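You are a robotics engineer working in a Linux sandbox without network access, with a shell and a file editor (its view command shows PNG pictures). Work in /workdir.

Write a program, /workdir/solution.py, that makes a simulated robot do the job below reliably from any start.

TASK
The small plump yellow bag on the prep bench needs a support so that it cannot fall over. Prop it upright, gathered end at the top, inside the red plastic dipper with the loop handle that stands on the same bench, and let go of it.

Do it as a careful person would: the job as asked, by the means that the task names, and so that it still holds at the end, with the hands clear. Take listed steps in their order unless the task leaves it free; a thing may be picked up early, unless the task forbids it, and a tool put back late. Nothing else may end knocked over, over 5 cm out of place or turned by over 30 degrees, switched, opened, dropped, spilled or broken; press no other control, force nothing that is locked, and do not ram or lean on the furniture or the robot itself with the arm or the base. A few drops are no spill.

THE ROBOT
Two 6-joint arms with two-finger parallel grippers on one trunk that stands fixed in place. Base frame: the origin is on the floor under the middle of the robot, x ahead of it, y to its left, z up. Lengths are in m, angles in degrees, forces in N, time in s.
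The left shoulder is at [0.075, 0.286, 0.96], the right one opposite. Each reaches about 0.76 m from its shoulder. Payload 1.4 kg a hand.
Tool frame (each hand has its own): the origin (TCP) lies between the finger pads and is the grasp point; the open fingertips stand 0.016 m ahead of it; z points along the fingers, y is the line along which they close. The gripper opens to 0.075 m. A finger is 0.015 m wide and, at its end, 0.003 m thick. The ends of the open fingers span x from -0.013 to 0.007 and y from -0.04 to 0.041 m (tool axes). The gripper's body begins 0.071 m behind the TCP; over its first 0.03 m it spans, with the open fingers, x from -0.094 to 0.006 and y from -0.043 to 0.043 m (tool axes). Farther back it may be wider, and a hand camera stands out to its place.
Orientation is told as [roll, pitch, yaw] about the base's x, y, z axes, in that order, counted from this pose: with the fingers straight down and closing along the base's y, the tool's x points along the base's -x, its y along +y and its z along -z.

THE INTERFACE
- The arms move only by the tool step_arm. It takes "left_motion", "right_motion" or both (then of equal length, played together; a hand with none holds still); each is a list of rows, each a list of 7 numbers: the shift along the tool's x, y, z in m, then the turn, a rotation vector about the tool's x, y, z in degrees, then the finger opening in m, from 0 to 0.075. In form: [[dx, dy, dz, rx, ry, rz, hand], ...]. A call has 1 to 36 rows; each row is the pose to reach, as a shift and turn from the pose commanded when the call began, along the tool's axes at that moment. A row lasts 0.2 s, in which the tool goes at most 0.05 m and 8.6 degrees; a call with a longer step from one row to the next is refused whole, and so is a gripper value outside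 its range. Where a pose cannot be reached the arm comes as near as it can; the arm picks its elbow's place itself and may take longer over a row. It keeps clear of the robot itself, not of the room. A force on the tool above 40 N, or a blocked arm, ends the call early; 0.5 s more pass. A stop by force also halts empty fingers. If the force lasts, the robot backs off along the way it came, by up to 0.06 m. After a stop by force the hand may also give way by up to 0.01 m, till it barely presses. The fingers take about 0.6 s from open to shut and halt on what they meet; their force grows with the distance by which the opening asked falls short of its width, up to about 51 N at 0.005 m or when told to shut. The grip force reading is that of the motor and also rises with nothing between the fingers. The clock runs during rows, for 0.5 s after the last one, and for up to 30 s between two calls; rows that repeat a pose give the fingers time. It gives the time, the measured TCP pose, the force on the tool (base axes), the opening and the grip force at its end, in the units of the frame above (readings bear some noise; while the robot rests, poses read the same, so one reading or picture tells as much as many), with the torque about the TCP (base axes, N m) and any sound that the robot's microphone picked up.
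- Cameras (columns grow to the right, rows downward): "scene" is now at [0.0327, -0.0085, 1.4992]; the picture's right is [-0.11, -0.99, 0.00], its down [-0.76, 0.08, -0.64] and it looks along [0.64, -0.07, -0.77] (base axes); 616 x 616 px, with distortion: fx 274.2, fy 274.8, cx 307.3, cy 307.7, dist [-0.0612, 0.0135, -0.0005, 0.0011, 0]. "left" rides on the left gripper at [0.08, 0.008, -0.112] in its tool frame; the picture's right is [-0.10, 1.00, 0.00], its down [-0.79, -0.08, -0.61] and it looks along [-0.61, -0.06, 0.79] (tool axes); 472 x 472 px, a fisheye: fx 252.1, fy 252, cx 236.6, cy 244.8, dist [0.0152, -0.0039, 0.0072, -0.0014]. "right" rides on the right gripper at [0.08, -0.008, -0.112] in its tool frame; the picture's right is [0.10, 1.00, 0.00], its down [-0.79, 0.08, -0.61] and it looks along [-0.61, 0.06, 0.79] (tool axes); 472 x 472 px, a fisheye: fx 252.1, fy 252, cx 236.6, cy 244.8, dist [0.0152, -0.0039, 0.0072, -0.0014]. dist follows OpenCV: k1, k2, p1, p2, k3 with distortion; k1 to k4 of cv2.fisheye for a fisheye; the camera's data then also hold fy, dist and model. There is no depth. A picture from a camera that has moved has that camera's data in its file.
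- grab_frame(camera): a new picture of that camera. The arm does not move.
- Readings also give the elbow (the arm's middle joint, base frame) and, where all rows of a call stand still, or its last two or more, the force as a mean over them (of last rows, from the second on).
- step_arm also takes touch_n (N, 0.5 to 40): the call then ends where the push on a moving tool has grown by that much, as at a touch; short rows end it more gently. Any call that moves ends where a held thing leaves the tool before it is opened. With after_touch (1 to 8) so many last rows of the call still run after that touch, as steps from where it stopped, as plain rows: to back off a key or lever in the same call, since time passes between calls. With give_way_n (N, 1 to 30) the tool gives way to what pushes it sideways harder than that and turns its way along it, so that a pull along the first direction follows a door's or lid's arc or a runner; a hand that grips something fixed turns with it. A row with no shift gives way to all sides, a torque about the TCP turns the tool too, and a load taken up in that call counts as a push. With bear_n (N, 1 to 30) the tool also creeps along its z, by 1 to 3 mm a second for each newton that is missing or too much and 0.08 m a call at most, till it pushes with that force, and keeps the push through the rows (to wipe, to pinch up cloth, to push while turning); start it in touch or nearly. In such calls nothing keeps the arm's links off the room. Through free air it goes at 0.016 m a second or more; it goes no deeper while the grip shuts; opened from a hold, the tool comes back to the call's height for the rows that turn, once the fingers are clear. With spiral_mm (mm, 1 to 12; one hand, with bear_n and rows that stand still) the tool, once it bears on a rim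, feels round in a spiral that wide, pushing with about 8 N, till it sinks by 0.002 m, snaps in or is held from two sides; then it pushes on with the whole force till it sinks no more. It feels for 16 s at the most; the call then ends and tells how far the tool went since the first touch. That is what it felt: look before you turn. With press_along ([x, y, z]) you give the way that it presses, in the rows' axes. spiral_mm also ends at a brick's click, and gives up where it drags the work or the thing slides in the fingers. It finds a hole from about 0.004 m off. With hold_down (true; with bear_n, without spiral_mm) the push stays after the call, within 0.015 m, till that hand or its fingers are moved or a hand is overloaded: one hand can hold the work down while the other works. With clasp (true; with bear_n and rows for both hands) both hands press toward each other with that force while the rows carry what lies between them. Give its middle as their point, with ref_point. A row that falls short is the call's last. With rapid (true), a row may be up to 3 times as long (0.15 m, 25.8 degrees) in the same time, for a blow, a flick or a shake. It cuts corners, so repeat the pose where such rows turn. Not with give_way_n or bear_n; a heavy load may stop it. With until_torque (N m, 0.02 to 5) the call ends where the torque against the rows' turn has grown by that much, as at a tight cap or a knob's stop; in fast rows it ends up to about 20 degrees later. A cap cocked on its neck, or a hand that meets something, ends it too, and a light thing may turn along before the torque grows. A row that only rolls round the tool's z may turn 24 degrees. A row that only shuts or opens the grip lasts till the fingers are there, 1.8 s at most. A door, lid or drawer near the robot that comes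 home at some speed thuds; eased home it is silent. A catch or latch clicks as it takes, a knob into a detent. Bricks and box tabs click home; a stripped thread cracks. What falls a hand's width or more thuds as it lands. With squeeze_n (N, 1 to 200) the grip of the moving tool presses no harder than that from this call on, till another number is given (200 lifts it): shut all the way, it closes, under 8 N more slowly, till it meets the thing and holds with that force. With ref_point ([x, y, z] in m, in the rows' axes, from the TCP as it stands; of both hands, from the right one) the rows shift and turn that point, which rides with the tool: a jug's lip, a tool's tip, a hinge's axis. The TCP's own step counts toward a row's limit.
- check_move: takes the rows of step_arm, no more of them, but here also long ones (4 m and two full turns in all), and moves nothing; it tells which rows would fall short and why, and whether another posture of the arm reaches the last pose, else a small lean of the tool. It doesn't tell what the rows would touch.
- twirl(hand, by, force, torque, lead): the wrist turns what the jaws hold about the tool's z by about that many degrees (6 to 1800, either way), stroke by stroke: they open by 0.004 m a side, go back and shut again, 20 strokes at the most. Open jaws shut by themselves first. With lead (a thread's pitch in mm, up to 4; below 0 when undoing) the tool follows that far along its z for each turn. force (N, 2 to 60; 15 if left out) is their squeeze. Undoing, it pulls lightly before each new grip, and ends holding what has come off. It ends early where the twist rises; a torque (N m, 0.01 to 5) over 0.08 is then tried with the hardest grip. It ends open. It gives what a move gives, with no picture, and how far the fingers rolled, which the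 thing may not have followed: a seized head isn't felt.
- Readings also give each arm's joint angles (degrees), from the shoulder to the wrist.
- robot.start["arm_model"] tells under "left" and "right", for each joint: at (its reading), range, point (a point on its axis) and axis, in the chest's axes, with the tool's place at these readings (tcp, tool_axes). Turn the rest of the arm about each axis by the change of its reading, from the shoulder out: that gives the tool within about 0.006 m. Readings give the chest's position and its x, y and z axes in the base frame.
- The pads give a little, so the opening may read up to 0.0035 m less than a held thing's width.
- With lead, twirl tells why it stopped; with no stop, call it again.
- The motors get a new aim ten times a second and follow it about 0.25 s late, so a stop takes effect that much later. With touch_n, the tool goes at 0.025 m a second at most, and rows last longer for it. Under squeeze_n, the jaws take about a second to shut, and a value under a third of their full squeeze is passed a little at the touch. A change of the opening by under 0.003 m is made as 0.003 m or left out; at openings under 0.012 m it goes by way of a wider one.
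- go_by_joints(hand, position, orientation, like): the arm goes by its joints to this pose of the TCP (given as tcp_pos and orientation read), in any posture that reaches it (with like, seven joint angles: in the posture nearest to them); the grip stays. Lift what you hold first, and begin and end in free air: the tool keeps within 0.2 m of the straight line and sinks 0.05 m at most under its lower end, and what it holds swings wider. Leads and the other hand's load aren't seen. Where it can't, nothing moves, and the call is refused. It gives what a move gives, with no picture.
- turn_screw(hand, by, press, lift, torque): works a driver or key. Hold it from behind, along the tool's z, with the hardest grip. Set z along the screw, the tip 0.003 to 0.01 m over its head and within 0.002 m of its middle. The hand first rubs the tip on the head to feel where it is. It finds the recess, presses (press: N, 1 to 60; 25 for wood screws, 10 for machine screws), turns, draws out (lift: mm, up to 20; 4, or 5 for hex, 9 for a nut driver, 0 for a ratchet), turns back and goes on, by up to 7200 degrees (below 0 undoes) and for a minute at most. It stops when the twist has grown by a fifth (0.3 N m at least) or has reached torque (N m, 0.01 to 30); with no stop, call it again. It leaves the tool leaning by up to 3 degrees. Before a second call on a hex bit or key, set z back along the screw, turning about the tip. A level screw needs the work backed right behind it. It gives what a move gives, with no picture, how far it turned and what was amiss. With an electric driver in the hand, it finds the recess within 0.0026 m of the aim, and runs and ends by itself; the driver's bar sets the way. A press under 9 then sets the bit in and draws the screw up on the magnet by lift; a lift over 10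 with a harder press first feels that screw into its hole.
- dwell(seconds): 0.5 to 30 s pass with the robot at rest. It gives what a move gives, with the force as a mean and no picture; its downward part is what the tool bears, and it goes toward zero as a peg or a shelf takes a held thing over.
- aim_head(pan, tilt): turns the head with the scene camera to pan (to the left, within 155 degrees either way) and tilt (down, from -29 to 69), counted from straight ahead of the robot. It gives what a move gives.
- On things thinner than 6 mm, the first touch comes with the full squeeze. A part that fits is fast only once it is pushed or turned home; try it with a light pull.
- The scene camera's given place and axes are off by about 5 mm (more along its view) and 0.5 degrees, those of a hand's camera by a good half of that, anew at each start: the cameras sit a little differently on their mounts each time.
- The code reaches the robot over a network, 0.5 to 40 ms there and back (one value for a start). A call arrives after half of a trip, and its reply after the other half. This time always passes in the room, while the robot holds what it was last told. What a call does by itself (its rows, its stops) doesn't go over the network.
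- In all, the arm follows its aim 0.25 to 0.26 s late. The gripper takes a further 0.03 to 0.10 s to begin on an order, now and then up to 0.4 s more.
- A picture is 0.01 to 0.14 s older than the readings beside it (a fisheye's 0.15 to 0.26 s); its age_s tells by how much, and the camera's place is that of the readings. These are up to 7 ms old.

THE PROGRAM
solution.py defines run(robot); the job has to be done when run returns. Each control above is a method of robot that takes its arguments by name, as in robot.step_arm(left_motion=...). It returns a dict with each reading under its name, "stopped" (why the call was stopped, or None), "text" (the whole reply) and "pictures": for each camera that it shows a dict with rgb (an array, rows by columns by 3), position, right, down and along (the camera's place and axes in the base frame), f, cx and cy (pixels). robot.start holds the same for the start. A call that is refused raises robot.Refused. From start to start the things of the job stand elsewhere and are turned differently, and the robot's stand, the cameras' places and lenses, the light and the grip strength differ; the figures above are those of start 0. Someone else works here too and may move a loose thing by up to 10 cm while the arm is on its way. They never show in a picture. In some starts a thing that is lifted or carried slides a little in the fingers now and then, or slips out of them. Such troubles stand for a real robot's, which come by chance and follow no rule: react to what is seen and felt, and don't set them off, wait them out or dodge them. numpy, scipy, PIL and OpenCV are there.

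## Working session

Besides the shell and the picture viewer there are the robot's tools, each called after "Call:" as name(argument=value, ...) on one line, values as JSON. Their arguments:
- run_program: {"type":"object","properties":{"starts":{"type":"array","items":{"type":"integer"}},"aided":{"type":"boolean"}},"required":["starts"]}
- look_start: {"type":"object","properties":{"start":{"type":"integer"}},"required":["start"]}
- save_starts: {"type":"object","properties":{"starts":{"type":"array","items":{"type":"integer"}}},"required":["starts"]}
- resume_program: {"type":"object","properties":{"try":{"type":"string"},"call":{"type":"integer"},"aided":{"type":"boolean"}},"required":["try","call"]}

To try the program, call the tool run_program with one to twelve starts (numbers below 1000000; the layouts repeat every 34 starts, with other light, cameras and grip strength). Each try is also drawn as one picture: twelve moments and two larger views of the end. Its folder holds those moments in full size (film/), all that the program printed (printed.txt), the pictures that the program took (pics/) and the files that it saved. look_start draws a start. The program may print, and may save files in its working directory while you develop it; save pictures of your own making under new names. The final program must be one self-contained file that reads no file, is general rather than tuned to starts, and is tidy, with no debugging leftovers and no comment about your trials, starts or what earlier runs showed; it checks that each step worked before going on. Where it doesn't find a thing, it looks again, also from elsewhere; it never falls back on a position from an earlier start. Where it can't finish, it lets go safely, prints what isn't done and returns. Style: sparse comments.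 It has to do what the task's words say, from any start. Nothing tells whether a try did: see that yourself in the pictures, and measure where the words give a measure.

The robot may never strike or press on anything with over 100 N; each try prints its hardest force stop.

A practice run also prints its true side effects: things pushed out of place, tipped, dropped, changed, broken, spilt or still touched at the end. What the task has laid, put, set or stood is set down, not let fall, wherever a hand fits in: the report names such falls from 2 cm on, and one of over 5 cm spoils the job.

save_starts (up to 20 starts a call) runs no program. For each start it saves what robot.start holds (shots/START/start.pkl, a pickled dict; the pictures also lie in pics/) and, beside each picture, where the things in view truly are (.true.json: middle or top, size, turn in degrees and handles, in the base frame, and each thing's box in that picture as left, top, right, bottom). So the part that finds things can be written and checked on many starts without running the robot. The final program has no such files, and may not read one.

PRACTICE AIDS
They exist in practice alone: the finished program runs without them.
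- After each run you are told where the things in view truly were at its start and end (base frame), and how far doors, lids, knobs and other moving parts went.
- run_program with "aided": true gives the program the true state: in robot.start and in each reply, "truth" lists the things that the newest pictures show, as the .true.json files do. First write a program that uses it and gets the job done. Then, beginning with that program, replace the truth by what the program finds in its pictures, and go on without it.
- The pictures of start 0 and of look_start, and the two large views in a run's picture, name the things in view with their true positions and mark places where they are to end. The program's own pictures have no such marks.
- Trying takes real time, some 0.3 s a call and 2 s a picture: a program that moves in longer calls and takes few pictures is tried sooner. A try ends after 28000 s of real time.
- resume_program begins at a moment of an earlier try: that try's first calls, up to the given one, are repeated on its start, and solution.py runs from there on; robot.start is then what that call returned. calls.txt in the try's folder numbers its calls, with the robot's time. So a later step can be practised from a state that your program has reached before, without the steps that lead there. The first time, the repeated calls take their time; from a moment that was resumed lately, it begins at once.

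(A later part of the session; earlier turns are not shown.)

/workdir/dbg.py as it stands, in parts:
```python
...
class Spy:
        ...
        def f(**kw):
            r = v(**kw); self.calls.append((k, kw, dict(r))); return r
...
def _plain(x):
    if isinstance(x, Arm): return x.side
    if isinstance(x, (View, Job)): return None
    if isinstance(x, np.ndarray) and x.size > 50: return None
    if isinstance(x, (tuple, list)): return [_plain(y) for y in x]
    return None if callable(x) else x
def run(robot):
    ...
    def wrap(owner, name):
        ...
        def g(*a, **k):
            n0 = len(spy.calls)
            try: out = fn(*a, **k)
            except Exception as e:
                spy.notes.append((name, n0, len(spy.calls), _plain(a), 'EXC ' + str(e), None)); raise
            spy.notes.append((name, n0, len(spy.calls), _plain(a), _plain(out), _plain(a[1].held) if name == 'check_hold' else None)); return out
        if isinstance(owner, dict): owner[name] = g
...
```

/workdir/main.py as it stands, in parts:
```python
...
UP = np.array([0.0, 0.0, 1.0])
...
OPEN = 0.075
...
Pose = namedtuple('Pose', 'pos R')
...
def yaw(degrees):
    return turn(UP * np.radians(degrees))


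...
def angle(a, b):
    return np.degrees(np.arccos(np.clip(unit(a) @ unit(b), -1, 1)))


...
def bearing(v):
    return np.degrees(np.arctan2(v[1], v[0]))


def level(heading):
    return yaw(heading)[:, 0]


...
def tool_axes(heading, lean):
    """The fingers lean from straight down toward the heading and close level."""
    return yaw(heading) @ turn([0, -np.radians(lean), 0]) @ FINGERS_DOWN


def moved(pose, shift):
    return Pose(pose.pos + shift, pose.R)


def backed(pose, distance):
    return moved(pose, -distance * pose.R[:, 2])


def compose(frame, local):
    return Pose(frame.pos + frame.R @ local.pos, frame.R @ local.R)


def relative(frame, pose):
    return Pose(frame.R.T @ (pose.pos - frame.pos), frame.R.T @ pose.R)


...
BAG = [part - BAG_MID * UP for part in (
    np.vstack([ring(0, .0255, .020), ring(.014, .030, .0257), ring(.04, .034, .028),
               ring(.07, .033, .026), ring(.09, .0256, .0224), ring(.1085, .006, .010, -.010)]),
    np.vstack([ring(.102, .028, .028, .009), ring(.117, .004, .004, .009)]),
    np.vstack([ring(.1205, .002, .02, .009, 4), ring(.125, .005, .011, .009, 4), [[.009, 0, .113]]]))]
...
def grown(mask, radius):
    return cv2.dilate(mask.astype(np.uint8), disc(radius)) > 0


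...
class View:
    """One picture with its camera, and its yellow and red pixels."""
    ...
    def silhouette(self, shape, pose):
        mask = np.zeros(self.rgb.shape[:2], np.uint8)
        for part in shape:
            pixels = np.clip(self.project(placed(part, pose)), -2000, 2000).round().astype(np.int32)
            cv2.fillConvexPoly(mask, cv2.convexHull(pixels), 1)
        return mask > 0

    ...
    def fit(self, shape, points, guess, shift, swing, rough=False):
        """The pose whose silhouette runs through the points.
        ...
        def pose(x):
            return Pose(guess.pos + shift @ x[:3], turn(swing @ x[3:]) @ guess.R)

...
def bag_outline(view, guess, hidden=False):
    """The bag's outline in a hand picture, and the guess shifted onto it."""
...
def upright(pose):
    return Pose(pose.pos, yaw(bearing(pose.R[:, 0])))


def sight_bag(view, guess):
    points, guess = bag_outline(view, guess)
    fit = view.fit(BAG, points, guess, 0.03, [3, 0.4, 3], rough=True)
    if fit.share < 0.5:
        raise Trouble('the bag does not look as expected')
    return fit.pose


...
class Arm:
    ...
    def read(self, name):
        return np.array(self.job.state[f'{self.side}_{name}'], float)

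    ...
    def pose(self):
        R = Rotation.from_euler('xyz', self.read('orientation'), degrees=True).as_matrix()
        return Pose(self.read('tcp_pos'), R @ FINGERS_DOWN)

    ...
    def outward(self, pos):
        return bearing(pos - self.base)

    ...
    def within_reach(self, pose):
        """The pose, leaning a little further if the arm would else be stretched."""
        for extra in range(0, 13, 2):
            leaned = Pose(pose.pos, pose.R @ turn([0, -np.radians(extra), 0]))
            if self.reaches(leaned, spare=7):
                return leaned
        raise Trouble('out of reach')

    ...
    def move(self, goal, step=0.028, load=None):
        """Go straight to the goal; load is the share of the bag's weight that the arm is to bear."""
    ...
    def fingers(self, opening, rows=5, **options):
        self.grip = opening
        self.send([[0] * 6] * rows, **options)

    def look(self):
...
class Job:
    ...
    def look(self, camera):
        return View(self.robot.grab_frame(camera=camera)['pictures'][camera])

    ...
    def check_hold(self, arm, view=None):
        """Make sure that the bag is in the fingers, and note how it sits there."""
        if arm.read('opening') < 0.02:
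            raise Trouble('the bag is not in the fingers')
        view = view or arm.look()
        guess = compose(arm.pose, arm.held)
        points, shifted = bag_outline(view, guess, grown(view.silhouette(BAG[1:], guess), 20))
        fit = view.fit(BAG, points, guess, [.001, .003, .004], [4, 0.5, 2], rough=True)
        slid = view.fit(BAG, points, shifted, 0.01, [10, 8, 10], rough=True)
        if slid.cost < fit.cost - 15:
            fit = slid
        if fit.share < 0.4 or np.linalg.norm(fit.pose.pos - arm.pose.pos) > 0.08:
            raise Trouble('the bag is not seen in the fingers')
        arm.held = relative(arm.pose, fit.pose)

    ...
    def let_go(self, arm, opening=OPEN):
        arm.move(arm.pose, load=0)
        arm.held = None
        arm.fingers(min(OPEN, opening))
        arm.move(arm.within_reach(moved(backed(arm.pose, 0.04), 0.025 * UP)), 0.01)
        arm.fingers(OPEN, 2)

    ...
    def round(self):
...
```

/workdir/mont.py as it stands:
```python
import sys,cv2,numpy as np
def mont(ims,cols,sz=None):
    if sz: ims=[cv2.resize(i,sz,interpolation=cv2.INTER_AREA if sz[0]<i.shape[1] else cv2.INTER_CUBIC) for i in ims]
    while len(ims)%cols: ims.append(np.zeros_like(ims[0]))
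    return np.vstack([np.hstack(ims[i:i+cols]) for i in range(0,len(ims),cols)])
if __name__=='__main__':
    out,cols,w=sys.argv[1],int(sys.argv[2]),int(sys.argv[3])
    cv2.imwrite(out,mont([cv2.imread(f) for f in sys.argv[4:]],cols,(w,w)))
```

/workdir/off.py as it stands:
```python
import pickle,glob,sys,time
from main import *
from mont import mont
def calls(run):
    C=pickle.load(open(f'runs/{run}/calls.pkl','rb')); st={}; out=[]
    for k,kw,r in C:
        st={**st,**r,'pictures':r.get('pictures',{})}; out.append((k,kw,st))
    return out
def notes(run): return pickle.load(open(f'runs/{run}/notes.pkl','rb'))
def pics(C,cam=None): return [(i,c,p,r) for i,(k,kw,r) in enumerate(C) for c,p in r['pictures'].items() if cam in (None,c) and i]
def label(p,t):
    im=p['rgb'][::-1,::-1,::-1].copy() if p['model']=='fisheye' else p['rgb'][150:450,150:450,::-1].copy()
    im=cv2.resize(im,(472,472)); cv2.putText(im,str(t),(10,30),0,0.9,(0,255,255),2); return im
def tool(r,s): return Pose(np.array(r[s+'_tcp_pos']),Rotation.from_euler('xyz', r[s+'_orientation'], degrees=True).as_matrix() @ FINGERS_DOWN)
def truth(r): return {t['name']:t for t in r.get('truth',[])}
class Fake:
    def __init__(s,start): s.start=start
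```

View /workdir/v/m1.png

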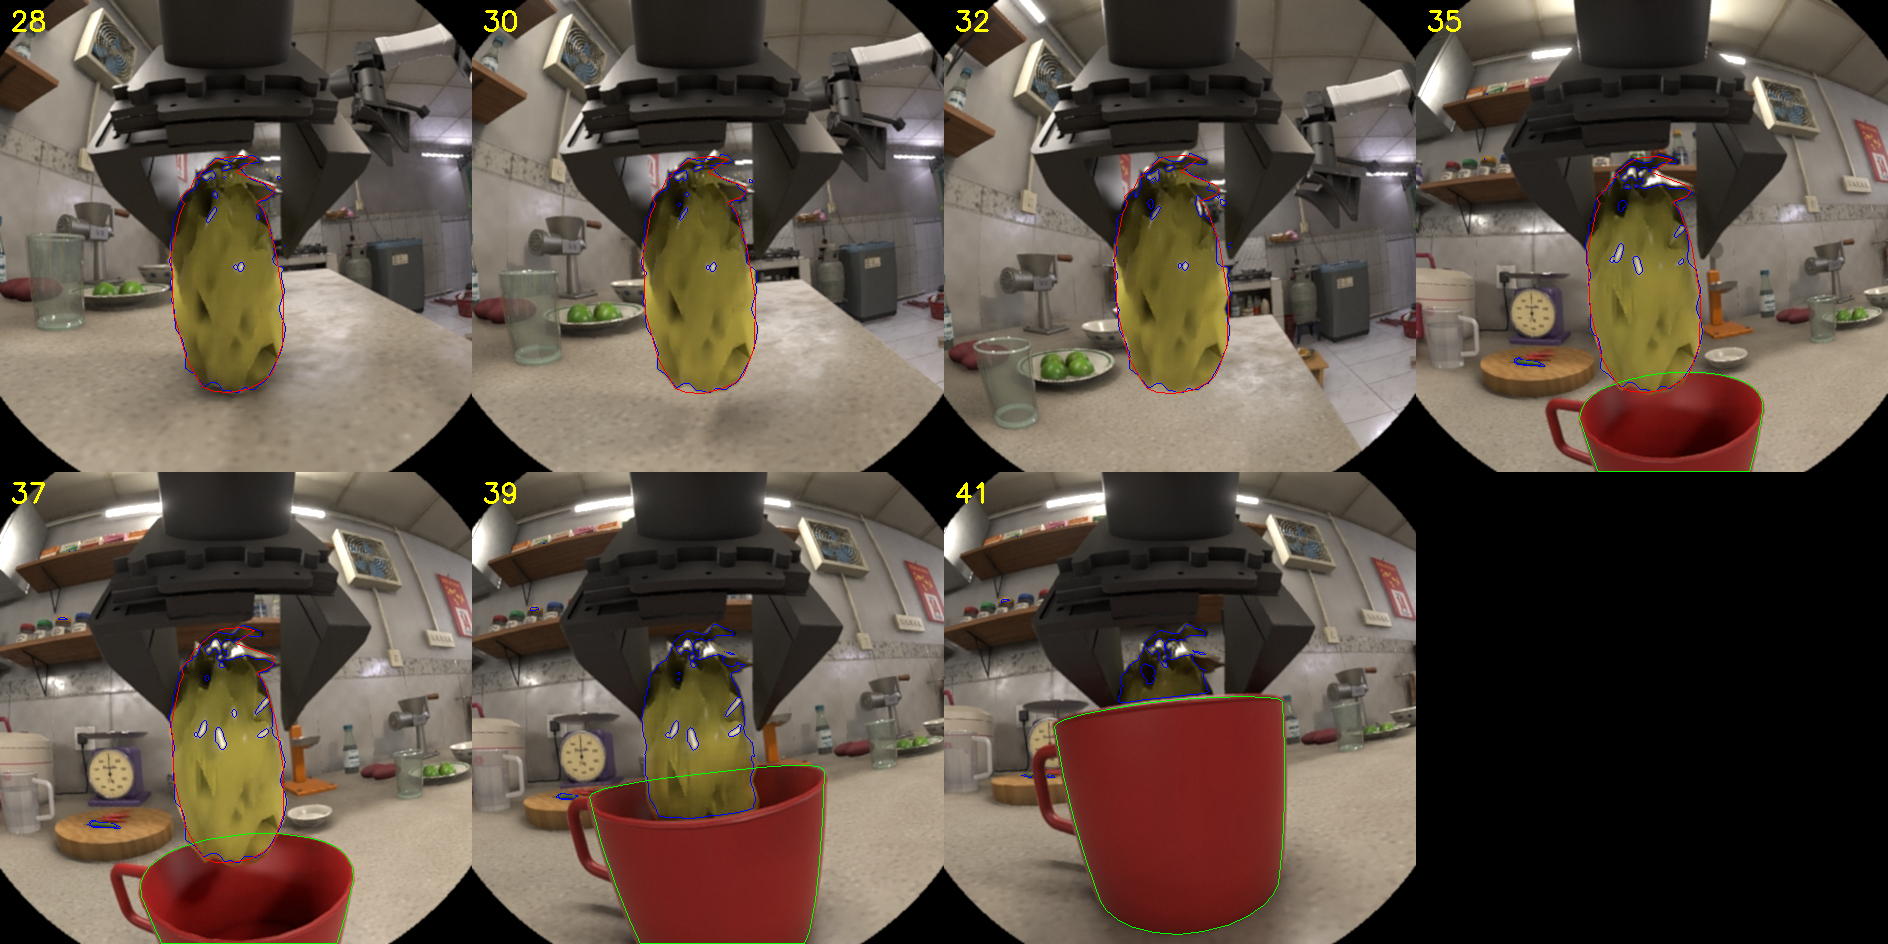

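```bash
cd /workdir && cat > rel.py <<'E'
from off import *
for run in sorted(glob.glob(f'runs/{sys.argv[1]}*/notes.pkl')):
    run=run.split('/')[1]; C=calls(run); N=notes(run)
    ds=[np.array(truth(r)['dipper']['top']) for k,kw,r in C if 'dipper' in truth(r)]
    for name,n0,n1,a,out,ex in N:
        if name!='let_go': continue
        s=a[1]; P=[tool(C[i][2],s).pos for i in range(n0,n1+1)]
        m=[n for n in N if n[0]=='move' and n0<=n[1] and n[2]<=n1]
        td=[n for n in N if n[0]=='touch_down' and n[2]==n0]
        print(run,s[0],'td',td and (td[0][4],td[0][2]-td[0][1],round((P[0][2]-td[0][3][2][0][2])*1000)),'steps',[((p-P[0])*1000).round().astype(int).tolist() for p in P[1:-1]],'err',((P[-2]-m[-1][3][1][0])*1000).round(),'op',C[n0][2][s+'_opening'],'dipper moved',ds and ((ds[-1]-ds[0])*1000).round()[:2],'tilt',truth(C[-1][2])['mung bean packet'].get('tilt'))
E
python rel.py 007
```

```text
007_start10 l td (np.True_, 3, 10) steps [[1, 0, -1], [1, 0, -1], [-35, 7, 35]] err [-1.  0. -8.] op 0.052 dipper moved [0. 0.] tilt 0
007_start11 r td (np.True_, 7, -6) steps [[0, 0, -1], [0, 0, 0], [-38, 7, 29]] err [ -5.  -1. -17.] op 0.0513 dipper moved [0. 0.] tilt 0
007_start11 l td (np.True_, 3, 9) steps [[0, 1, -1], [1, 0, -1], [-29, 10, 44]] err [-3. -0. -9.] op 0.0524 dipper moved [0. 0.] tilt 0
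007_start13 l td (np.True_, 3, 13) steps [[0, 0, -1], [2, 1, 2], [-36, 9, 29]] err [ -4.   1. -16.] op 0.0507 dipper moved [-5. -3.] tilt 0
007_start14 r td (np.True_, 2, 9) steps [[0, 0, -1], [-1, 0, -2], [-29, -23, 29]] err [ -0.  -2. -13.] op 0.0499 dipper moved [-1.  0.] tilt 0
007_start15 r td (np.True_, 3, 11) steps [[0, 0, -2], [1, -1, 0], [-27, -24, 34]] err [ -4.  -3. -14.] op 0.0504 dipper moved [0. 0.] tilt 0
007_start16 l td (np.True_, 4, 8) steps [[0, 0, -1], [0, 0, 0], [-36, 2, 37]] err [-2.  0. -6.] op 0.0583 dipper moved [-2. -5.] tilt 0
007_start17 l td (np.True_, 4, 11) steps [[0, 0, -1], [-2, 0, -5], [-34, 11, 31]] err [ -3.   1. -14.] op 0.0498 dipper moved [0. 0.] tilt 0
007_start18 r td (np.True_, 4, 9) steps [[0, 0, -1], [0, 1, 0], [-32, -24, 23]] err [ -6.  -6. -26.] op 0.0515 dipper moved [0. 0.] tilt 0
007_start19 r td (np.True_, 1, 14) steps [[-1, 0, -2], [-2, 0, -2], [-29, -22, 37]] err [-1. -2. -8.] op 0.0506 dipper moved [0. 0.] tilt 0
007_start7 l td (np.True_, 4, 9) steps [[-1, 0, -1], [-1, -1, -1], [-35, 7, 39]] err [ -5.   2. -14.] op 0.0522 dipper moved [0. 0.] tilt 0
007_start8 r td (np.True_, 3, 10) steps [[0, 0, -1], [1, -2, -1], [-29, -22, 44]] err [-3. -1. -4.] op 0.0514 dipper moved [0. 0.] tilt 0
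007_start9 l td (np.True_, 4, 7) steps [[0, 0, -1], [1, 1, -1], [-29, 13, 38]] err [ -2.   1. -12.] op 0.0528 dipper moved [0. 0.] tilt 0
```

```bash
cd /workdir && cat > dist.py <<'E'
from off import *
for run in sorted(glob.glob(f'runs/{sys.argv[1]}*/notes.pkl')):
    run=run.split('/')[1]; C=calls(run); N=notes(run)
    b=[truth(r)['mung bean packet']['centre'] for k,kw,r in C if 'mung bean packet' in truth(r)]
    n=[n[2] for n in N if n[0]=='check_hold']
    if not n: continue
    g=truth(C[n[0]][2])['mung bean packet']['centre']
    ops=[]
    for name,n0,n1,a,out,ex in N:
        if name=='check_hold' and 'mung bean packet' in truth(C[n1][2]):
            r=C[n1][2]; T=truth(r)['mung bean packet']; ops.append(f"{r[a[1]+'_opening']*1000:.1f}/{(tool(r,a[1]).pos[2]-T['centre'][2])*1000:.0f}/{T['tilt']}")
    print(run,((np.array(g)-b[0])*1000).round(),' '.join(ops), {r.get('sound') for k,kw,r in C} if 0 else '')
print(C[30][2].keys()); print(C[29][2]['text'][:600])
E
python dist.py 00[567]; grep -h -i -E "sound|thud|click" runs/00[567]*/calls.txt | head
```

```text
005_start0 [3. 2. 3.] 52.5/2/8 52.3/5/9 52.3/5/9 52.3/-0/11 52.3/-0/3 52.3/-0/3 52.3/-1/2 
005_start12 [ 0. -2.  1.] 53.4/16/2 53.4/16/4 53.4/16/3 52.5/18/3 52.5/18/4 52.5/18/4 52.5/17/7 52.5/18/9 52.5/15/8 52.5/20/6 52.2/22/37 
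006_start1 [0. 0. 1.] 54.4/15/0 54.4/17/3 53.3/15/1 53.3/11/1 53.3/13/4 53.3/13/4 51.4/14/5 51.4/13/2 51.4/14/3 51.4/14/3 
006_start2 [0. 1. 1.] 58.2/21/1 52.9/26/7 52.9/27/7 52.9/27/9 52.9/29/8 
006_start3 [-1. -2.  1.] 52.8/15/0 52.8/17/4 52.8/16/4 
006_start4 [ 1. -2.  1.] 51.5/28/2 51.5/28/4 51.5/29/4 51.5/30/3 51.5/31/2 
006_start5 [ 2. -1.  2.] 52.8/9/6 52.8/10/9 52.8/9/9 
006_start6 [ 1. -2.  1.] 52.3/17/2 52.3/19/6 52.3/18/6 52.3/20/4 
007_start10 [ 1. -1.  1.] 52.2/37/3 52.2/36/3 52.2/38/3 52.2/31/3 52.2/31/2 
007_start11 [ 1. -2.  2.] 51.6/12/5 51.3/15/5 51.3/13/5 52.4/8/2 52.4/10/2 52.4/9/2 52.4/6/2 52.4/6/5 
007_start13 [ 0. -2.  3.] 51.0/22/9 51.0/23/9 51.0/24/9 51.0/19/9 51.0/19/1 
007_start14 [ 0. -2.  1.] 49.9/7/0 49.9/9/1 49.9/10/1 49.9/13/0 49.9/15/1 
007_start15 [ 0. -1.  1.] 50.4/18/1 50.4/20/1 50.4/20/1 50.4/22/1 50.4/24/1 
007_start16 [1. 0. 1.] 58.6/22/1 58.6/23/1 58.6/24/4 58.6/19/5 58.6/18/2 
007_start17 [-3.  2.  2.] 50.1/20/5 50.1/22/4 50.1/22/5 50.1/19/5 50.1/15/9 
007_start18 [0. 0. 1.] 53.4/13/0 51.6/15/3 51.6/15/3 51.6/17/3 51.6/17/2 
007_start19 [-1.  0.  1.] 50.8/29/1 50.8/30/1 50.8/34/6 50.8/39/6 50.8/37/2 50.8/39/4 
007_start7 [2. 1. 2.] 52.5/17/4 52.5/19/4 52.5/18/4 52.5/16/4 52.5/15/3 
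007_start8 [ 0. -1.  1.] 51.6/18/2 51.6/20/2 51.6/20/2 51.6/20/2 51.6/22/1 
007_start9 [0. 0. 1.] 52.8/8/0 52.8/11/1 52.8/10/3 52.8/4/4 52.8/5/3 
dict_keys(['stopped', 'text', 't', 'left_tcp_pos', 'left_orientation', 'left_wrist_force', 'left_torque', 'left_opening', 'left_grasp_force', 'left_joint angles', 'left_elbow', 'right_tcp_pos', 'right_orientation', 'right_wrist_force', 'right_torque', 'right_opening', 'right_grasp_force', 'right_joint angles', 'right_elbow', 'chest position', 'chest axes', 'head pan, tilt', 'truth', 'pictures', 'arm_model', 'left_mean force', 'right_mean force', "left joints allow a turn about the tool's z of", 'taken', "right joints allow a turn about the tool's z of"])
t: 42.6
left_tcp_pos: [0.5499, -0.0694, 0.9823]
left_orientation: [1.8, -54.1, 1.0]
left_wrist_force: [5.1, -3.8, -0.7]
left_mean force: [4.96, -4.61, -0.24]
left_torque: [-0.02, 0.05, -0.05]
left_opening: 0.0528
left_grasp_force: 16.0
left_joint angles: [44.7, 57.3, 0.0, 31.0, 48.8, 126.9, 31.6]
left_elbow: [0.2321, 0.13, 1.1029]
right_tcp_pos: [0.3305, -0.4297, 1.039]
right_orientation: [0.2, -10.2, -0.1]
right_wrist_force: [-4.1, 3.0, -3.0]
right_mean force: [-3.15, 2.29, -2.69]
right_torque: [-0.03, -0.03, 0.03]
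right_opening: 0.075
right_grasp_force: 0.0
right_joint angles: [-24.6, 8.0, 0
```

```bash
cd /workdir && cat > t10.py <<'E'
from off import *
for run in sorted(glob.glob('runs/00[567]*/notes.pkl')):
    run=run.split('/')[1]; C=calls(run); N=notes(run); job=Job(Fake(C[0][2])); last=-9; print('\n',run)
    for a,n in zip(job.arms,[n for n in N if n[0]=='mount_error']): a.mount=n[4]
    held=None
    for name,n0,n1,a,out,ex in N:
        if name not in('check_hold','sight_bag'): continue
        r=C[n1][2]; (c,p),=r['pictures'].items(); job.state=r; job.look=lambda s:View(p); arm=job.arms[c=='right']; v=arm.look()
        if name=='sight_bag':
            held=relative(arm.pose,sight_bag(v,upright(Pose(*a[1])))); first=True; continue
        if arm.pose.pos[2]<0.96 and arm.pose.pos[1]>0.03: continue
        guess=compose(arm.pose,held)
        points, shifted = bag_outline(v, guess, grown(v.silhouette(BAG[1:], guess), 20))
        f0=v.fit(BAG,points,guess,1e-5,1e-3); f1=v.fit(BAG,points,guess,[.001,.003,.004],[5,.5,2],rough=True); f2=v.fit(BAG,points,shifted,.01,[10,8,10],rough=True)
        d=lambda f:(((f.pose.pos-guess.pos)@yaw(bearing(arm.pose.R[:,2]))*1000).round().astype(int).tolist(),round(angle(f.pose.R[:,2],guess.R[:,2])))
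        print(f"   {n1} op{r[c+'_opening']*1000:.1f} c0 {f0.cost:.0f} g1 {f0.cost-f1.cost:.0f} {d(f1)} g2 {f1.cost-f2.cost:.0f} {d(f2)} sh {f0.share:.2f}")
        if first or f0.cost-f1.cost>12: held=relative(arm.pose,f1.pose)
        first=False
E
python t10.py | head -120
```

```text
 005_start0
   36 op52.5 c0 103 g1 64 ([0, 1, 2], 9) g2 3 ([-1, 1, 4], 10) sh 0.34
   38 op52.3 c0 52 g1 15 ([1, -1, 1], 0) g2 1 ([2, -1, 1], 4) sh 0.73
   40 op52.3 c0 42 g1 4 ([0, 0, 1], 0) g2 -0 ([-1, 0, 2], 3) sh 0.81
   42 op52.3 c0 47 g1 9 ([1, 1, 1], 2) g2 1 ([0, 1, 2], 3) sh 0.76
   44 op52.3 c0 55 g1 16 ([0, 0, 3], 1) g2 0 ([0, 0, 3], 2) sh 0.71
   45 op52.3 c0 36 g1 0 ([0, 0, 0], 0) g2 -1 ([-1, 1, 1], 3) sh 0.83

 005_start12
   31 op53.4 c0 61 g1 29 ([0, -2, 2], 3) g2 1 ([-1, -2, 2], 4) sh 0.64
   33 op53.4 c0 34 g1 1 ([0, 0, -1], 0) g2 0 ([-1, 0, -1], 3) sh 0.86
   35 op53.4 c0 36 g1 4 ([0, -1, 0], 0) g2 -0 ([-1, -1, 0], 1) sh 0.83
   37 op52.5 c0 46 g1 10 ([-1, 0, 1], 2) g2 2 ([-3, 0, 3], 1) sh 0.79
   39 op52.5 c0 39 g1 6 ([-1, 0, 1], 1) g2 1 ([-4, 0, 3], 1) sh 0.81
   40 op52.5 c0 38 g1 5 ([-1, 0, 1], 2) g2 2 ([-4, 0, 3], 1) sh 0.83

 006_start1
   25 op54.4 c0 60 g1 20 ([0, 1, 0], 1) g2 -1 ([1, 1, -1], 2) sh 0.68
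   27 op54.4 c0 41 g1 1 ([1, 0, 0], 0) g2 -1 ([1, 0, -1], 2) sh 0.83
   29 op53.3 c0 46 g1 10 ([-1, 1, 0], 0) g2 0 ([-2, 1, 0], 2) sh 0.79
   64 op53.3 c0 59 g1 28 ([0, -1, -2], 2) g2 -0 ([0, -1, -2], 2) sh 0.65
   66 op53.3 c0 33 g1 0 ([0, 0, 0], 0) g2 -1 ([0, 0, 0], 0) sh 0.87
   68 op53.3 c0 32 g1 2 ([-1, 0, 1], 0) g2 -0 ([-1, 0, 1], 0) sh 0.92
   70 op51.4 c0 102 g1 54 ([-2, 1, -4], 1) g2 7 ([-6, 1, -1], 3) sh 0.42
   72 op51.4 c0 48 g1 7 ([-1, -1, 2], 1) g2 1 ([-3, 0, 4], 2) sh 0.80
   74 op51.4 c0 49 g1 4 ([-1, 0, 2], 1) g2 4 ([-6, 1, 6], 1) sh 0.76
   76 op51.4 c0 45 g1 3 ([-1, 0, 1], 1) g2 2 ([-3, 0, 3], 3) sh 0.83

 006_start2
   25 op58.2 c0 149 g1 113 ([-1, 5, 1], 2) g2 3 ([-5, 5, 5], 3) sh 0.17
   27 op52.9 c0 162 g1 129 ([2, -4, -3], 6) g2 5 ([0, -4, 0], 6) sh 0.11
   29 op52.9 c0 32 g1 1 ([0, 0, 0], 1) g2 2 ([-5, 1, 5], 2) sh 0.91
   31 op52.9 c0 37 g1 3 ([-1, 0, 1], 1) g2 3 ([-7, 1, 6], 4) sh 0.88
   33 op52.9 c0 49 g1 13 ([-1, 1, 3], 2) g2 3 ([-7, 1, 6], 3) sh 0.76

 006_start3
   29 op52.8 c0 54 g1 16 ([0, -2, 0], 3) g2 -1 ([-1, -2, -1], 6) sh 0.68
   31 op52.8 c0 35 g1 1 ([0, 0, 0], 0) g2 -1 ([0, 0, 0], 0) sh 0.90
   33 op52.8 c0 36 g1 2 ([-1, 0, 1], 0) g2 1 ([-3, 0, 2], 2) sh 0.89

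 006_start4
   27 op51.5 c0 62 g1 16 ([-1, -2, 0], 2) g2 5 ([-6, -2, 1], 5) sh 0.65
   29 op51.5 c0 46 g1 1 ([-1, 0, 1], 0) g2 3 ([-5, 0, 2], 5) sh 0.80
   31 op51.5 c0 66 g1 1 ([-1, 0, 1], 0) g2 6 ([-9, 0, 4], 8) sh 0.70
   33 op51.5 c0 55 g1 9 ([-2, 0, 3], 1) g2 6 ([-7, 0, 4], 8) sh 0.72
   35 op51.5 c0 61 g1 15 ([-2, 0, 3], 1) g2 4 ([-6, 0, 4], 8) sh 0.70

 006_start5
   35 op52.8 c0 118 g1 67 ([0, -1, -1], 6) g2 7 ([1, 1, 0], 11) sh 0.26
   37 op52.8 c0 43 g1 2 ([0, 0, 0], 0) g2 0 ([3, 1, -1], 7) sh 0.80
   39 op52.8 c0 52 g1 5 ([0, 0, 0], 1) g2 2 ([1, 1, 0], 8) sh 0.72

 006_start6
   25 op52.3 c0 95 g1 51 ([-1, 0, -3], 5) g2 6 ([-7, 1, -1], 8) sh 0.37
   27 op52.3 c0 45 g1 1 ([-1, 0, 0], 0) g2 6 ([-6, 1, 2], 7) sh 0.81
   29 op52.3 c0 43 g1 3 ([-1, 0, 1], 0) g2 6 ([-5, 1, 3], 4) sh 0.77
   31 op52.3 c0 49 g1 6 ([-1, 0, 2], 1) g2 9 ([-6, 1, 3], 9) sh 0.78

 007_start10
   24 op52.2 c0 90 g1 52 ([-2, -1, 7], 2) g2 6 ([-4, -1, 8], 2) sh 0.51
   26 op52.2 c0 37 g1 3 ([-1, 0, 1], 0) g2 1 ([-2, 0, 1], 1) sh 0.91
   28 op52.2 c0 39 g1 7 ([-1, 0, 0], 0) g2 -0 ([-1, -1, 0], 2) sh 0.83
   31 op52.2 c0 41 g1 8 ([-1, 0, 2], 1) g2 1 ([-3, 0, 2], 1) sh 0.87
   33 op52.2 c0 51 g1 17 ([-1, 0, 2], 1) g2 1 ([-2, 0, 2], 3) sh 0.79

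 007_start11
   24 op51.6 c0 71 g1 35 ([0, -1, 0], 6) g2 -3 ([-4, 0, 0], 9) sh 0.56
   26 op51.3 c0 39 g1 2 ([-1, 0, 1], 0) g2 0 ([-4, 0, 3], 0) sh 0.84
   28 op51.3 c0 36 g1 2 ([0, 0, 1], 0) g2 -1 ([-3, 1, 2], 1) sh 0.86
   61 op52.4 c0 72 g1 26 ([-3, 0, 1], 4) g2 1 ([-6, -1, 5], 5) sh 0.57
   63 op52.4 c0 37 g1 4 ([-1, 0, 2], 0) g2 0 ([-2, 0, 2], 0) sh 0.88
   65 op52.4 c0 39 g1 1 ([-1, 0, 1], 0) g2 -0 ([-2, 0, 2], 1) sh 0.83
   67 op52.4 c0 44 g1 8 ([-1, 0, 2], 0) g2 0 ([-2, 0, 3], 1) sh 0.80
   69 op52.4 c0 46 g1 11 ([-1, 0, 3], 0) g2 -0 ([-1, 0, 3], 1) sh 0.83

 007_start13
   24 op51.0 c0 138 g1 91 ([-1, 0, 8], 8) g2 4 ([-3, 2, 10], 8) sh 0.19
   26 op51.0 c0 45 g1 3 ([-1, 0, 1], 0) g2 4 ([-4, 0, 3], 1) sh 0.81
   28 op51.0 c0 44 g1 4 ([-1, 0, 1], 0) g2 5 ([-5, 1, 3], 0) sh 0.82
   31 op51.0 c0 54 g1 8 ([-1, 0, 1], 0) g2 2 ([0, 0, 2], 4) sh 0.74
   33 op51.0 c0 51 g1 5 ([-1, 0, 2], 0) g2 3 ([-3, 1, 3], 3) sh 0.79

 007_start14
   22 op49.9 c0 78 g1 33 ([-4, -2, 4], 1) g2 15 ([-7, -2, 6], 1) sh 0.51
   24 op49.9 c0 44 g1 10 ([-2, 0, 2], 1) g2 3 ([-4, 0, 3], 1) sh 0.80
   26 op49.9 c0 43 g1 10 ([-2, 0, 1], 1) g2 3 ([-4, 0, 3], 2) sh 0.86
   28 op49.9 c0 55 g1 18 ([-2, 0, 3], 1) g2 4 ([-3, -1, 4], 6) sh 0.74
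   30 op49.9 c0 41 g1 10 ([0, 0, 2], 1) g2 3 ([0, 0, 2], 7) sh 0.83

 007_start15
   22 op50.4 c0 86 g1 42 ([-2, 1, -1], 2) g2 8 ([-4, 1, -1], 7) sh 0.41
   24 op50.4 c0 46 g1 3 ([-2, 0, 2], 0) g2 5 ([-3, 0, 1], 7) sh 0.79
   26 op50.4 c0 46 g1 4 ([-2, 0, 2], 0) g2 7 ([-5, 0, 2], 7) sh 0.80
   28 op50.4 c0 53 g1 9 ([-2, 0, 3], 0) g2 7 ([-5, 0, 4], 5) sh 0.75
   30 op50.4 c0 59 g1 16 ([-2, 0, 3], 0) g2 7 ([-5, 0, 4], 6) sh 0.72

 007_start16
   28 op58.6 c0 125 g1 87 ([-1, 3, 2], 1) g2 2 ([-7, 4, 6], 2) sh 0.14
   30 op58.6 c0 41 g1 2 ([0, 0, 0], 0) g2 0 ([-6, 1, 4], 4) sh 0.86
   32 op58.6 c0 42 g1 2 ([-1, 0, 0], 0) g2 1 ([-7, 1, 4], 5) sh 0.78
   35 op58.6 c0 50 g1 7 ([0, -1, 0], 0) g2 5 ([-1, -1, 1], 7) sh 0.80
   37 op58.6 c0 54 g1 11 ([0, -1, 1], 0) g2 5 ([-3, 0, 4], 7) sh 0.73

 007_start17
   24 op50.1 c0 118 g1 65 ([-2, 0, 4], 8) g2 16 ([-13, 1, 9], 11) sh 0.30
   26 op50.1 c0 50 g1 7 ([-2, 0, 2], 1) g2 7 ([-11, 1, 7], 4) sh 0.75
   28 op50.1 c0 54 g1 9 ([-2, 0, 2], 0) g2 9 ([-8, 1, 4], 6) sh 0.73
   30 op50.1 c0 53 g1 11 ([-2, 0, 2], 0) g2 4 ([-5, 1, 4], 1) sh 0.70
   32 op50.1 c0 56 g1 13 ([-2, 0, 3], 1) g2 6 ([-9, 1, 8], 3) sh 0.73

 007_start18
   22 op53.4 c0 74 g1 28 ([-2, -1, -2], 2) g2 5 ([-6, 0, 2], 2) sh 0.48
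   24 op51.6 c0 107 g1 67 ([-1, 2, 0], 3) g2 4 ([-5, 2, 2], 3) sh 0.32
   26 op51.6 c0 41 g1 2 ([-1, 0, 1], 0) g2 2 ([-4, 0, 3], 2) sh 0.84
   28 op51.6 c0 54 g1 6 ([-2, 0, 2], 1) g2 6 ([-6, 0, 4], 5) sh 0.75
   30 op51.6 c0 56 g1 10 ([-2, 0, 3], 1) g2 8 ([-6, 0, 6], 2) sh 0.70

 007_start19
   28 op50.8 c0 71 g1 27 ([-1, 1, 2], 2) g2 4 ([-5, 0, 3], 6) sh 0.51
```

```bash
cd /workdir && cat > ed.py <<'E'
s=open('main.py').read()
def rep(a,b,new):
    global s
    i=s.index(a); j=s.index(b,i)
    s=s[:i]+new+s[j:]
def sub(a,b):
    global s
    assert s.count(a)==1,(s.count(a),a)
    s=s.replace(a,b)
def save(): open('main.py','w').write(s)
E
python - <<'E'
from ed import *
rep("        fit = view.fit(BAG, points, guess, [.001","        if fit.share < 0.4 or","""        fits = (view.fit(BAG, points, guess, 1e-5, 1e-3),
                view.fit(BAG, points, guess, [.001, .003, .003], [5, 0.5, 2], rough=True),
                view.fit(BAG, points, shifted, 0.01, [10, 8, 10], rough=True))
        fit = fits[np.argmin([f.cost + doubt for f, doubt in zip(fits, (0, 20, 40))])]
""")
sub("""        arm.move(arm.pose, load=0)
        arm.held = None
        arm.fingers(min(OPEN, opening))
""","""        arm.held, arm.load, arm.lag = None, 0.0, np.zeros(6)
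        arm.fingers(min(OPEN, opening))
""")
sub("moved(backed(arm.pose, 0.04), 0.025 * UP)","moved(backed(arm.pose, 0.03), 0.035 * UP)")
save()
d=open('dbg.py').read()
d=d.replace("            spy.notes.append((name, n0, len(spy.calls), _plain(a), _plain(out)","            if name == 'touch_down' and 'truth' in robot.start: spy.grab_frame(camera='left' if a[1].side == 'right' else 'right')\n            spy.notes.append((name, n0, len(spy.calls), _plain(a), _plain(out)")
open('dbg.py','w').write(d)
E
cat main.py dbg.py > solution.py
```

```text
(no output)
```

Call:
run_program(starts=[34,35,36,37,38,39,40,41,42,43,44,45])

```text
start 34: the program ran to its end; ended at 73 s after 49 calls; force stops 0; side effects: none; picture: runs/008_start34/film.png
truly, at the start (base frame, m): mung bean packet middle [0.534, -0.179, 0.857], turned -66.0 degrees; water dipper middle [0.532, 0.145, 0.845], turned 138.0 degrees
truly, at the end (base frame, m): mung bean packet middle [0.554, 0.124, 0.861], turned -39.0 degrees; dipper top [0.548, 0.126, 0.804], turned 139.0 degrees; water dipper middle [0.53, 0.141, 0.845], turned 139.0 degrees
truly, parts that move: spoon drawer slides from 0 (shut) to 315 (open) mm: 0 at the start, 0 to 0 on the way, 0 at the end; utensil drawer slides from 0 (shut) to 315 (open) mm: 0 at the start, 0 to 0 on the way, 0 at the end
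plan left -45 50 2 4 None

start 35: the program ran to its end; ended at 116 s after 83 calls; force stops 0; side effects: none; picture: runs/008_start35/film.png
truly, at the start (base frame, m): mung bean packet middle [0.611, -0.191, 0.857], turned -139.0 degrees; dipper top [0.587, 0.162, 0.804], turned -87.0 degrees; water dipper middle [0.588, 0.138, 0.845], turned -87.0 degrees
truly, at the end (base frame, m): mung bean packet middle [0.587, 0.163, 0.861], turned 179.0 degrees; dipper top [0.587, 0.162, 0.804], turned -87.0 degrees; water dipper middle [0.588, 0.138, 0.845], turned -87.0 degrees
truly, parts that move: spoon drawer slides from 0 (shut) to 315 (open) mm: 0 at the start, 0 to 0 on the way, 0 at the end; utensil drawer slides from 0 (shut) to 315 (open) mm: 0 at the start, 0 to 0 on the way, 0 at the end
plan right 11 50 15 999 [ 0.55 -0.05  0.8 ]
plan left -5 45 15 6 None

start 36: the program ran to its end; ended at 60 s after 46 calls; force stops 0; side effects: none; picture: runs/008_start36/film.png
truly, at the start (base frame, m): mung bean packet middle [0.631, -0.185, 0.857], turned -25.0 degrees; dipper top [0.516, 0.093, 0.804], turned -77.0 degrees; water dipper middle [0.522, 0.07, 0.845], turned -77.0 degrees
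truly, at the end (base frame, m): mung bean packet middle [0.523, 0.098, 0.861], turned 20.0 degrees; dipper top [0.516, 0.088, 0.804], turned -72.0 degrees
truly, parts that move: spoon drawer slides from 0 (shut) to 315 (open) mm: 0 at the start, 0 to 0 on the way, 0 at the end; utensil drawer slides from 0 (shut) to 315 (open) mm: 0 at the start, 0 to 0 on the way, 0 at the end
plan right 1 45 15 2 None

start 37: the program ran to its end; ended at 68 s after 47 calls; force stops 0; side effects: none; picture: runs/008_start37/film.png
truly, at the start (base frame, m): mung bean packet middle [0.516, -0.061, 0.857], turned 155.0 degrees; water dipper middle [0.599, 0.124, 0.845], turned 89.0 degrees
truly, at the end (base frame, m): mung bean packet middle [0.604, 0.1, 0.861], turned 165.0 degrees; dipper top [0.599, 0.105, 0.804], turned 87.0 degrees
truly, parts that move: spoon drawer slides from 0 (shut) to 315 (open) mm: 0 at the start, 0 to 0 on the way, 0 at the end
plan left -28 45 11 2 None

start 38: the program ran to its end; ended at 59 s after 46 calls; force stops 0; side effects: none; picture: runs/008_start38/film.png
truly, at the start (base frame, m): mung bean packet middle [0.51, -0.067, 0.857], turned -146.0 degrees; water dipper middle [0.577, 0.086, 0.845], turned -4.0 degrees
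truly, at the end (base frame, m): mung bean packet middle [0.559, 0.095, 0.861], turned -137.0 degrees; dipper top [0.551, 0.088, 0.804], turned -6.0 degrees
truly, parts that move: spoon drawer slides from 0 (shut) to 315 (open) mm: 0 at the start, 0 to 0 on the way, 0 at the end
plan right 28 50 2 4 None

start 39: the program ran to its end; ended at 71 s after 47 calls; force stops 0; side effects: none; picture: runs/008_start39/film.png
truly, at the start (base frame, m): mung bean packet middle [0.508, -0.113, 0.857], turned -96.0 degrees; water dipper middle [0.551, 0.164, 0.845], turned 66.0 degrees
truly, at the end (base frame, m): mung bean packet middle [0.541, 0.139, 0.861], turned -27.0 degrees; dipper top [0.537, 0.139, 0.804], turned 70.0 degrees; water dipper middle [0.545, 0.161, 0.845], turned 70.0 degrees
truly, parts that move: spoon drawer slides from 0 (shut) to 315 (open) mm: 0 at the start, 0 to 0 on the way, 0 at the end; utensil drawer slides from 0 (shut) to 315 (open) mm: 0 at the start, 0 to 0 on the way, 0 at the end
plan left -83 45 21 14 None

start 40: the program ran to its end; ended at 58 s after 44 calls; force stops 0; side effects: none; picture: runs/008_start40/film.png
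truly, at the start (base frame, m): mung bean packet middle [0.626, -0.229, 0.857], turned -127.0 degrees; dipper top [0.557, 0.127, 0.804], turned -71.0 degrees; water dipper middle [0.565, 0.104, 0.845], turned -71.0 degrees
truly, at the end (base frame, m): mung bean packet middle [0.555, 0.136, 0.861], turned -124.0 degrees; dipper top [0.557, 0.127, 0.804], turned -71.0 degrees; water dipper middle [0.565, 0.104, 0.845], turned -71.0 degrees
truly, parts that move: spoon drawer slides from 0 (shut) to 315 (open) mm: 0 at the start, 0 to 0 on the way, 0 at the end; utensil drawer slides from 0 (shut) to 315 (open) mm: 0 at the start, 0 to 0 on the way, 0 at the end
plan right 43 55 14 14 None

start 41: the program ran to its end; ended at 73 s after 51 calls; force stops 0; side effects: none; picture: runs/008_start41/film.png
truly, at the start (base frame, m): mung bean packet middle [0.508, -0.139, 0.857], turned -53.0 degrees; water dipper middle [0.557, 0.039, 0.845], turned 147.0 degrees
truly, at the end (base frame, m): mung bean packet middle [0.582, 0.021, 0.861], turned -22.0 degrees; dipper top [0.575, 0.023, 0.804], turned 149.0 degrees
truly, parts that move: spoon drawer slides from 0 (shut) to 315 (open) mm: 0 at the start, 0 to 0 on the way, 0 at the end
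plan left -44 45 1 0 None

start 42: the program ran to its end; ended at 55 s after 42 calls; force stops 0; side effects: none; picture: runs/008_start42/film.png
truly, at the start (base frame, m): mung bean packet middle [0.623, -0.154, 0.857], turned -165.0 degrees; water dipper middle [0.534, 0.113, 0.845], turned 148.0 degrees
truly, at the end (base frame, m): mung bean packet middle [0.561, 0.106, 0.861], turned -144.0 degrees; dipper top [0.554, 0.101, 0.804], turned 148.0 degrees; water dipper middle [0.534, 0.113, 0.845], turned 148.0 degrees
truly, parts that move: spoon drawer slides from 0 (shut) to 315 (open) mm: 0 at the start, 0 to 0 on the way, 0 at the end; utensil drawer slides from 0 (shut) to 315 (open) mm: 0 at the start, 0 to 0 on the way, 0 at the end
plan right 14 50 1 4 None

start 43: the program ran to its end; ended at 64 s after 44 calls; force stops 0; side effects: none; picture: runs/008_start43/film.png
truly, at the start (base frame, m): mung bean packet middle [0.556, -0.084, 0.857], turned -155.0 degrees; water dipper middle [0.611, 0.108, 0.845], turned 117.0 degrees
truly, at the end (base frame, m): mung bean packet middle [0.619, 0.089, 0.861], turned -179.0 degrees; dipper top [0.622, 0.087, 0.804], turned 117.0 degrees
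truly, parts that move: spoon drawer slides from 0 (shut) to 315 (open) mm: 0 at the start, 0 to 0 on the way, 0 at the end; utensil drawer slides from 0 (shut) to 315 (open) mm: 0 at the start, 0 to 0 on the way, 0 at the end
plan left 3 55 15 15 None

start 44: the program ran to its end; ended at 67 s after 45 calls; force stops 0; side effects: none; picture: runs/008_start44/film.png
truly, at the start (base frame, m): mung bean packet middle [0.585, -0.105, 0.857], turned 35.0 degrees; water dipper middle [0.605, 0.161, 0.845], turned -175.0 degrees
truly, at the end (base frame, m): mung bean packet middle [0.63, 0.182, 0.861], turned 34.0 degrees; dipper top [0.629, 0.163, 0.804], turned -175.0 degrees; water dipper middle [0.605, 0.161, 0.845], turned -175.0 degrees
truly, parts that move: spoon drawer slides from 0 (shut) to 315 (open) mm: 0 at the start, 0 to 0 on the way, 0 at the end; utensil drawer slides from 0 (shut) to 315 (open) mm: 0 at the start, 0 to 0 on the way, 0 at the end
plan left 3 60 27 31 None

start 45: the program ran to its end; ended at 118 s after 81 calls; force stops 0; side effects: none; picture: runs/008_start45/film.png
truly, at the start (base frame, m): mung bean packet middle [0.689, -0.054, 0.857], turned 175.0 degrees; water dipper middle [0.578, 0.131, 0.845], turned -107.0 degrees
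truly, at the end (base frame, m): mung bean packet middle [0.586, 0.152, 0.861], turned 170.0 degrees; dipper top [0.585, 0.157, 0.804], turned -108.0 degrees; water dipper middle [0.577, 0.134, 0.845], turned -108.0 degrees
truly, parts that move: spoon drawer slides from 0 (shut) to 315 (open) mm: 0 at the start, 0 to 0 on the way, 0 at the end
plan right 21 50 21 999 [ 0.52 -0.08  0.8 ]
plan left -39 45 8 0 None
```

```bash
cd /workdir && ls runs | tail -14 && cat > rel2.py <<'E'
from off import *
for run in sorted(glob.glob(f'runs/{sys.argv[1]}*/notes.pkl')):
    run=run.split('/')[1]; C=calls(run); N=notes(run)
    for name,n0,n1,a,out,ex in N:
        if name!='let_go': continue
        s=a[1]; P=[tool(C[i][2],s) for i in range(n0,n1+1)]
        m=[n for n in N if n[0]=='move' and n0<=n[1] and n[2]<=n1]
        td=[n for n in N if n[0]=='touch_down' and n[2]<=n0][-1]
        D=[n for n in N if n[0]=='sight_dipper' and n[2]<=n0]; H=[n for n in N if n[0]=='check_hold' and n[2]<=n0][-1]
        x=''
        if D:
            d=Pose(*D[-1][4]); t=P[0]; fr=yaw(bearing(t.R[:,2])); 
            x=f"tcp-rim {((t.pos-d.pos)@fr*1000).round()} roll {np.degrees(np.arcsin(t.R[:,1]@d.R[:,2])):.0f} lean {angle(t.R[:,2],-d.R[:,2]):.0f} handle {(bearing(d.R[:,0])-bearing(t.R[:,2])+180)%360-180:.0f}"
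        print(run,s[0],'td',bool(td[4]),td[2]-td[1],round((P[0].pos[2]-td[3][2][0][2])*1000),'open',((P[1].pos-P[0].pos)*1000).round(),'err',((P[-2].pos-m[-1][3][1][0])*1000).round(),'op',C[n0][2][s+'_opening'],x)
E
python rel2.py 008; python rel2.py 007
```

```text
007_start8
007_start9
008_start34
008_start35
008_start36
008_start37
008_start38
008_start39
008_start40
008_start41
008_start42
008_start43
008_start44
008_start45
008_start34 l td True 2 11 open [2. 1. 1.] err [-0. -1. -5.] op 0.0524 tcp-rim [ 2. -5. -8.] roll 8 lean 53 handle 154
008_start35 r td True 5 0 open [ 1. -0.  0.] err [-1.  1. -9.] op 0.054 
008_start35 l td True 5 4 open [-0. -0. -0.] err [ 6. -1.  0.] op 0.0508 tcp-rim [  4.   1. -13.] roll -1 lean 49 handle -77
008_start36 r td True 2 8 open [-0.  1.  1.] err [ 2. -4.  0.] op 0.0528 tcp-rim [  8.  -5. -11.] roll 9 lean 47 handle -124
008_start37 l td True 5 9 open [ 3. -1.  3.] err [ -2.   0. -10.] op 0.052 tcp-rim [  5.   4. -11.] roll -6 lean 49 handle 114
008_start38 r td True 4 8 open [ 1. -0.  0.] err [1. 0. 1.] op 0.0531 tcp-rim [  3.   2. -15.] roll -2 lean 52 handle -43
008_start39 l td True 4 9 open [1. 1. 0.] err [-2.  1. -8.] op 0.0528 tcp-rim [  2.  -1. -15.] roll 6 lean 48 handle 77
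008_start40 r td True 4 8 open [2. 1. 3.] err [3. 3. 3.] op 0.0507 tcp-rim [ 9.  4. -1.] roll -5 lean 58 handle -109
008_start41 l td True 7 5 open [1. 1. 1.] err [-1. -2. -5.] op 0.0526 tcp-rim [  3.  -2. -15.] roll 5 lean 49 handle 161
008_start42 r td True 2 19 open [5. 3. 6.] err [1. 1. 3.] op 0.0514 tcp-rim [10.  6.  4.] roll -6 lean 53 handle 113
008_start43 l td True 2 6 open [ 4. -2.  2.] err [ 3. -1.  2.] op 0.0516 tcp-rim [ 1. -2. -3.] roll -0 lean 59 handle 141
008_start44 l td True 3 8 open [ 1. -0.  1.] err [-1. -1. -7.] op 0.0514 tcp-rim [ 9.  1. -1.] roll -2 lean 61 handle -163
008_start45 r td True 6 -6 open [ 1. -1.  0.] err [-0.  2. -5.] op 0.0529 
008_start45 l td True 6 3 open [ 2. -2.  1.] err [ 0.  0. -7.] op 0.0524 tcp-rim [  7.   6. -16.] roll -7 lean 46 handle -91
007_start10 l td True 3 10 open [ 1. -0. -1.] err [-1.  0. -8.] op 0.052 tcp-rim [ 8.  3. -4.] roll -1 lean 62 handle -163
007_start11 r td True 7 -6 open [-0.  0. -1.] err [ -5.  -1. -17.] op 0.0513 
007_start11 l td True 3 9 open [ 0.  1. -1.] err [-3. -0. -9.] op 0.0524 tcp-rim [  6.   3. -11.] roll -7 lean 48 handle -88
007_start13 l td True 3 13 open [-0. -0. -1.] err [ -4.   1. -16.] op 0.0507 tcp-rim [ 6. -2. -3.] roll 9 lean 64 handle 12
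007_start14 r td True 2 9 open [-0.  0. -1.] err [ -0.  -2. -13.] op 0.0499 tcp-rim [ 9.  5. -6.] roll -0 lean 64 handle 53
007_start15 r td True 3 11 open [-0. -0. -2.] err [ -4.  -3. -14.] op 0.0504 tcp-rim [14.  3. -9.] roll -5 lean 53 handle -11
007_start16 l td True 4 8 open [ 0. -0. -1.] err [-2.  0. -6.] op 0.0583 tcp-rim [ 2. -6. -4.] roll 1 lean 65 handle 68
007_start17 l td True 4 11 open [-0.  0. -1.] err [ -3.   1. -14.] op 0.0498 tcp-rim [20.  2. -8.] roll -6 lean 52 handle -2
007_start18 r td True 4 9 open [ 0.  0. -1.] err [ -6.  -6. -26.] op 0.0515 tcp-rim [  9.   3. -10.] roll -5 lean 56 handle 29
007_start19 r td True 1 14 open [-1. -0. -2.] err [-1. -2. -8.] op 0.0506 tcp-rim [15.  2. -8.] roll -4 lean 51 handle -123
007_start7 l td True 4 9 open [-1.  0. -1.] err [ -5.   2. -14.] op 0.0522 tcp-rim [  4.  -1. -11.] roll 5 lean 49 handle 161
007_start8 r td True 3 10 open [-0. -0. -1.] err [-3. -1. -4.] op 0.0514 tcp-rim [ 11.   5. -10.] roll -5 lean 55 handle 114
007_start9 l td True 4 7 open [ 0.  0. -1.] err [ -2.   1. -12.] op 0.0528 tcp-rim [  3.  -1. -11.] roll -1 lean 54 handle 143
```

```bash
cd /workdir && cat > side.py <<'E'

_td = Job.touch_down
def _side(self, arm):
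    other = [a for a in self.arms if a is not arm][0]
    p = arm.pose.pos; h = other.outward(p) + (-15 if other.side == 'left' else 15)
    if np.linalg.norm(other.pose.pos - other.home.pos) < 0.03:
        other.move(other.within_reach(Pose(np.r_[p[:2], 0.96] - 0.15 * level(h), tool_axes(h, 45))))
    other.look()
def _td2(self, arm, goal, beyond=0.015):
    out = _td(self, arm, goal, beyond)
    if beyond == 0.015: _side(self, arm); self.watch = True
    return out
Job.touch_down = _td2
_f = Arm.fingers
def _f2(self, *a, **k):
    _f(self, *a, **k)
    if getattr(self.job, 'watch', 0): _side(self.job, self)
Arm.fingers = _f2
E
cat main.py side.py dbg.py > solution.py
```

```text
(no output)
```

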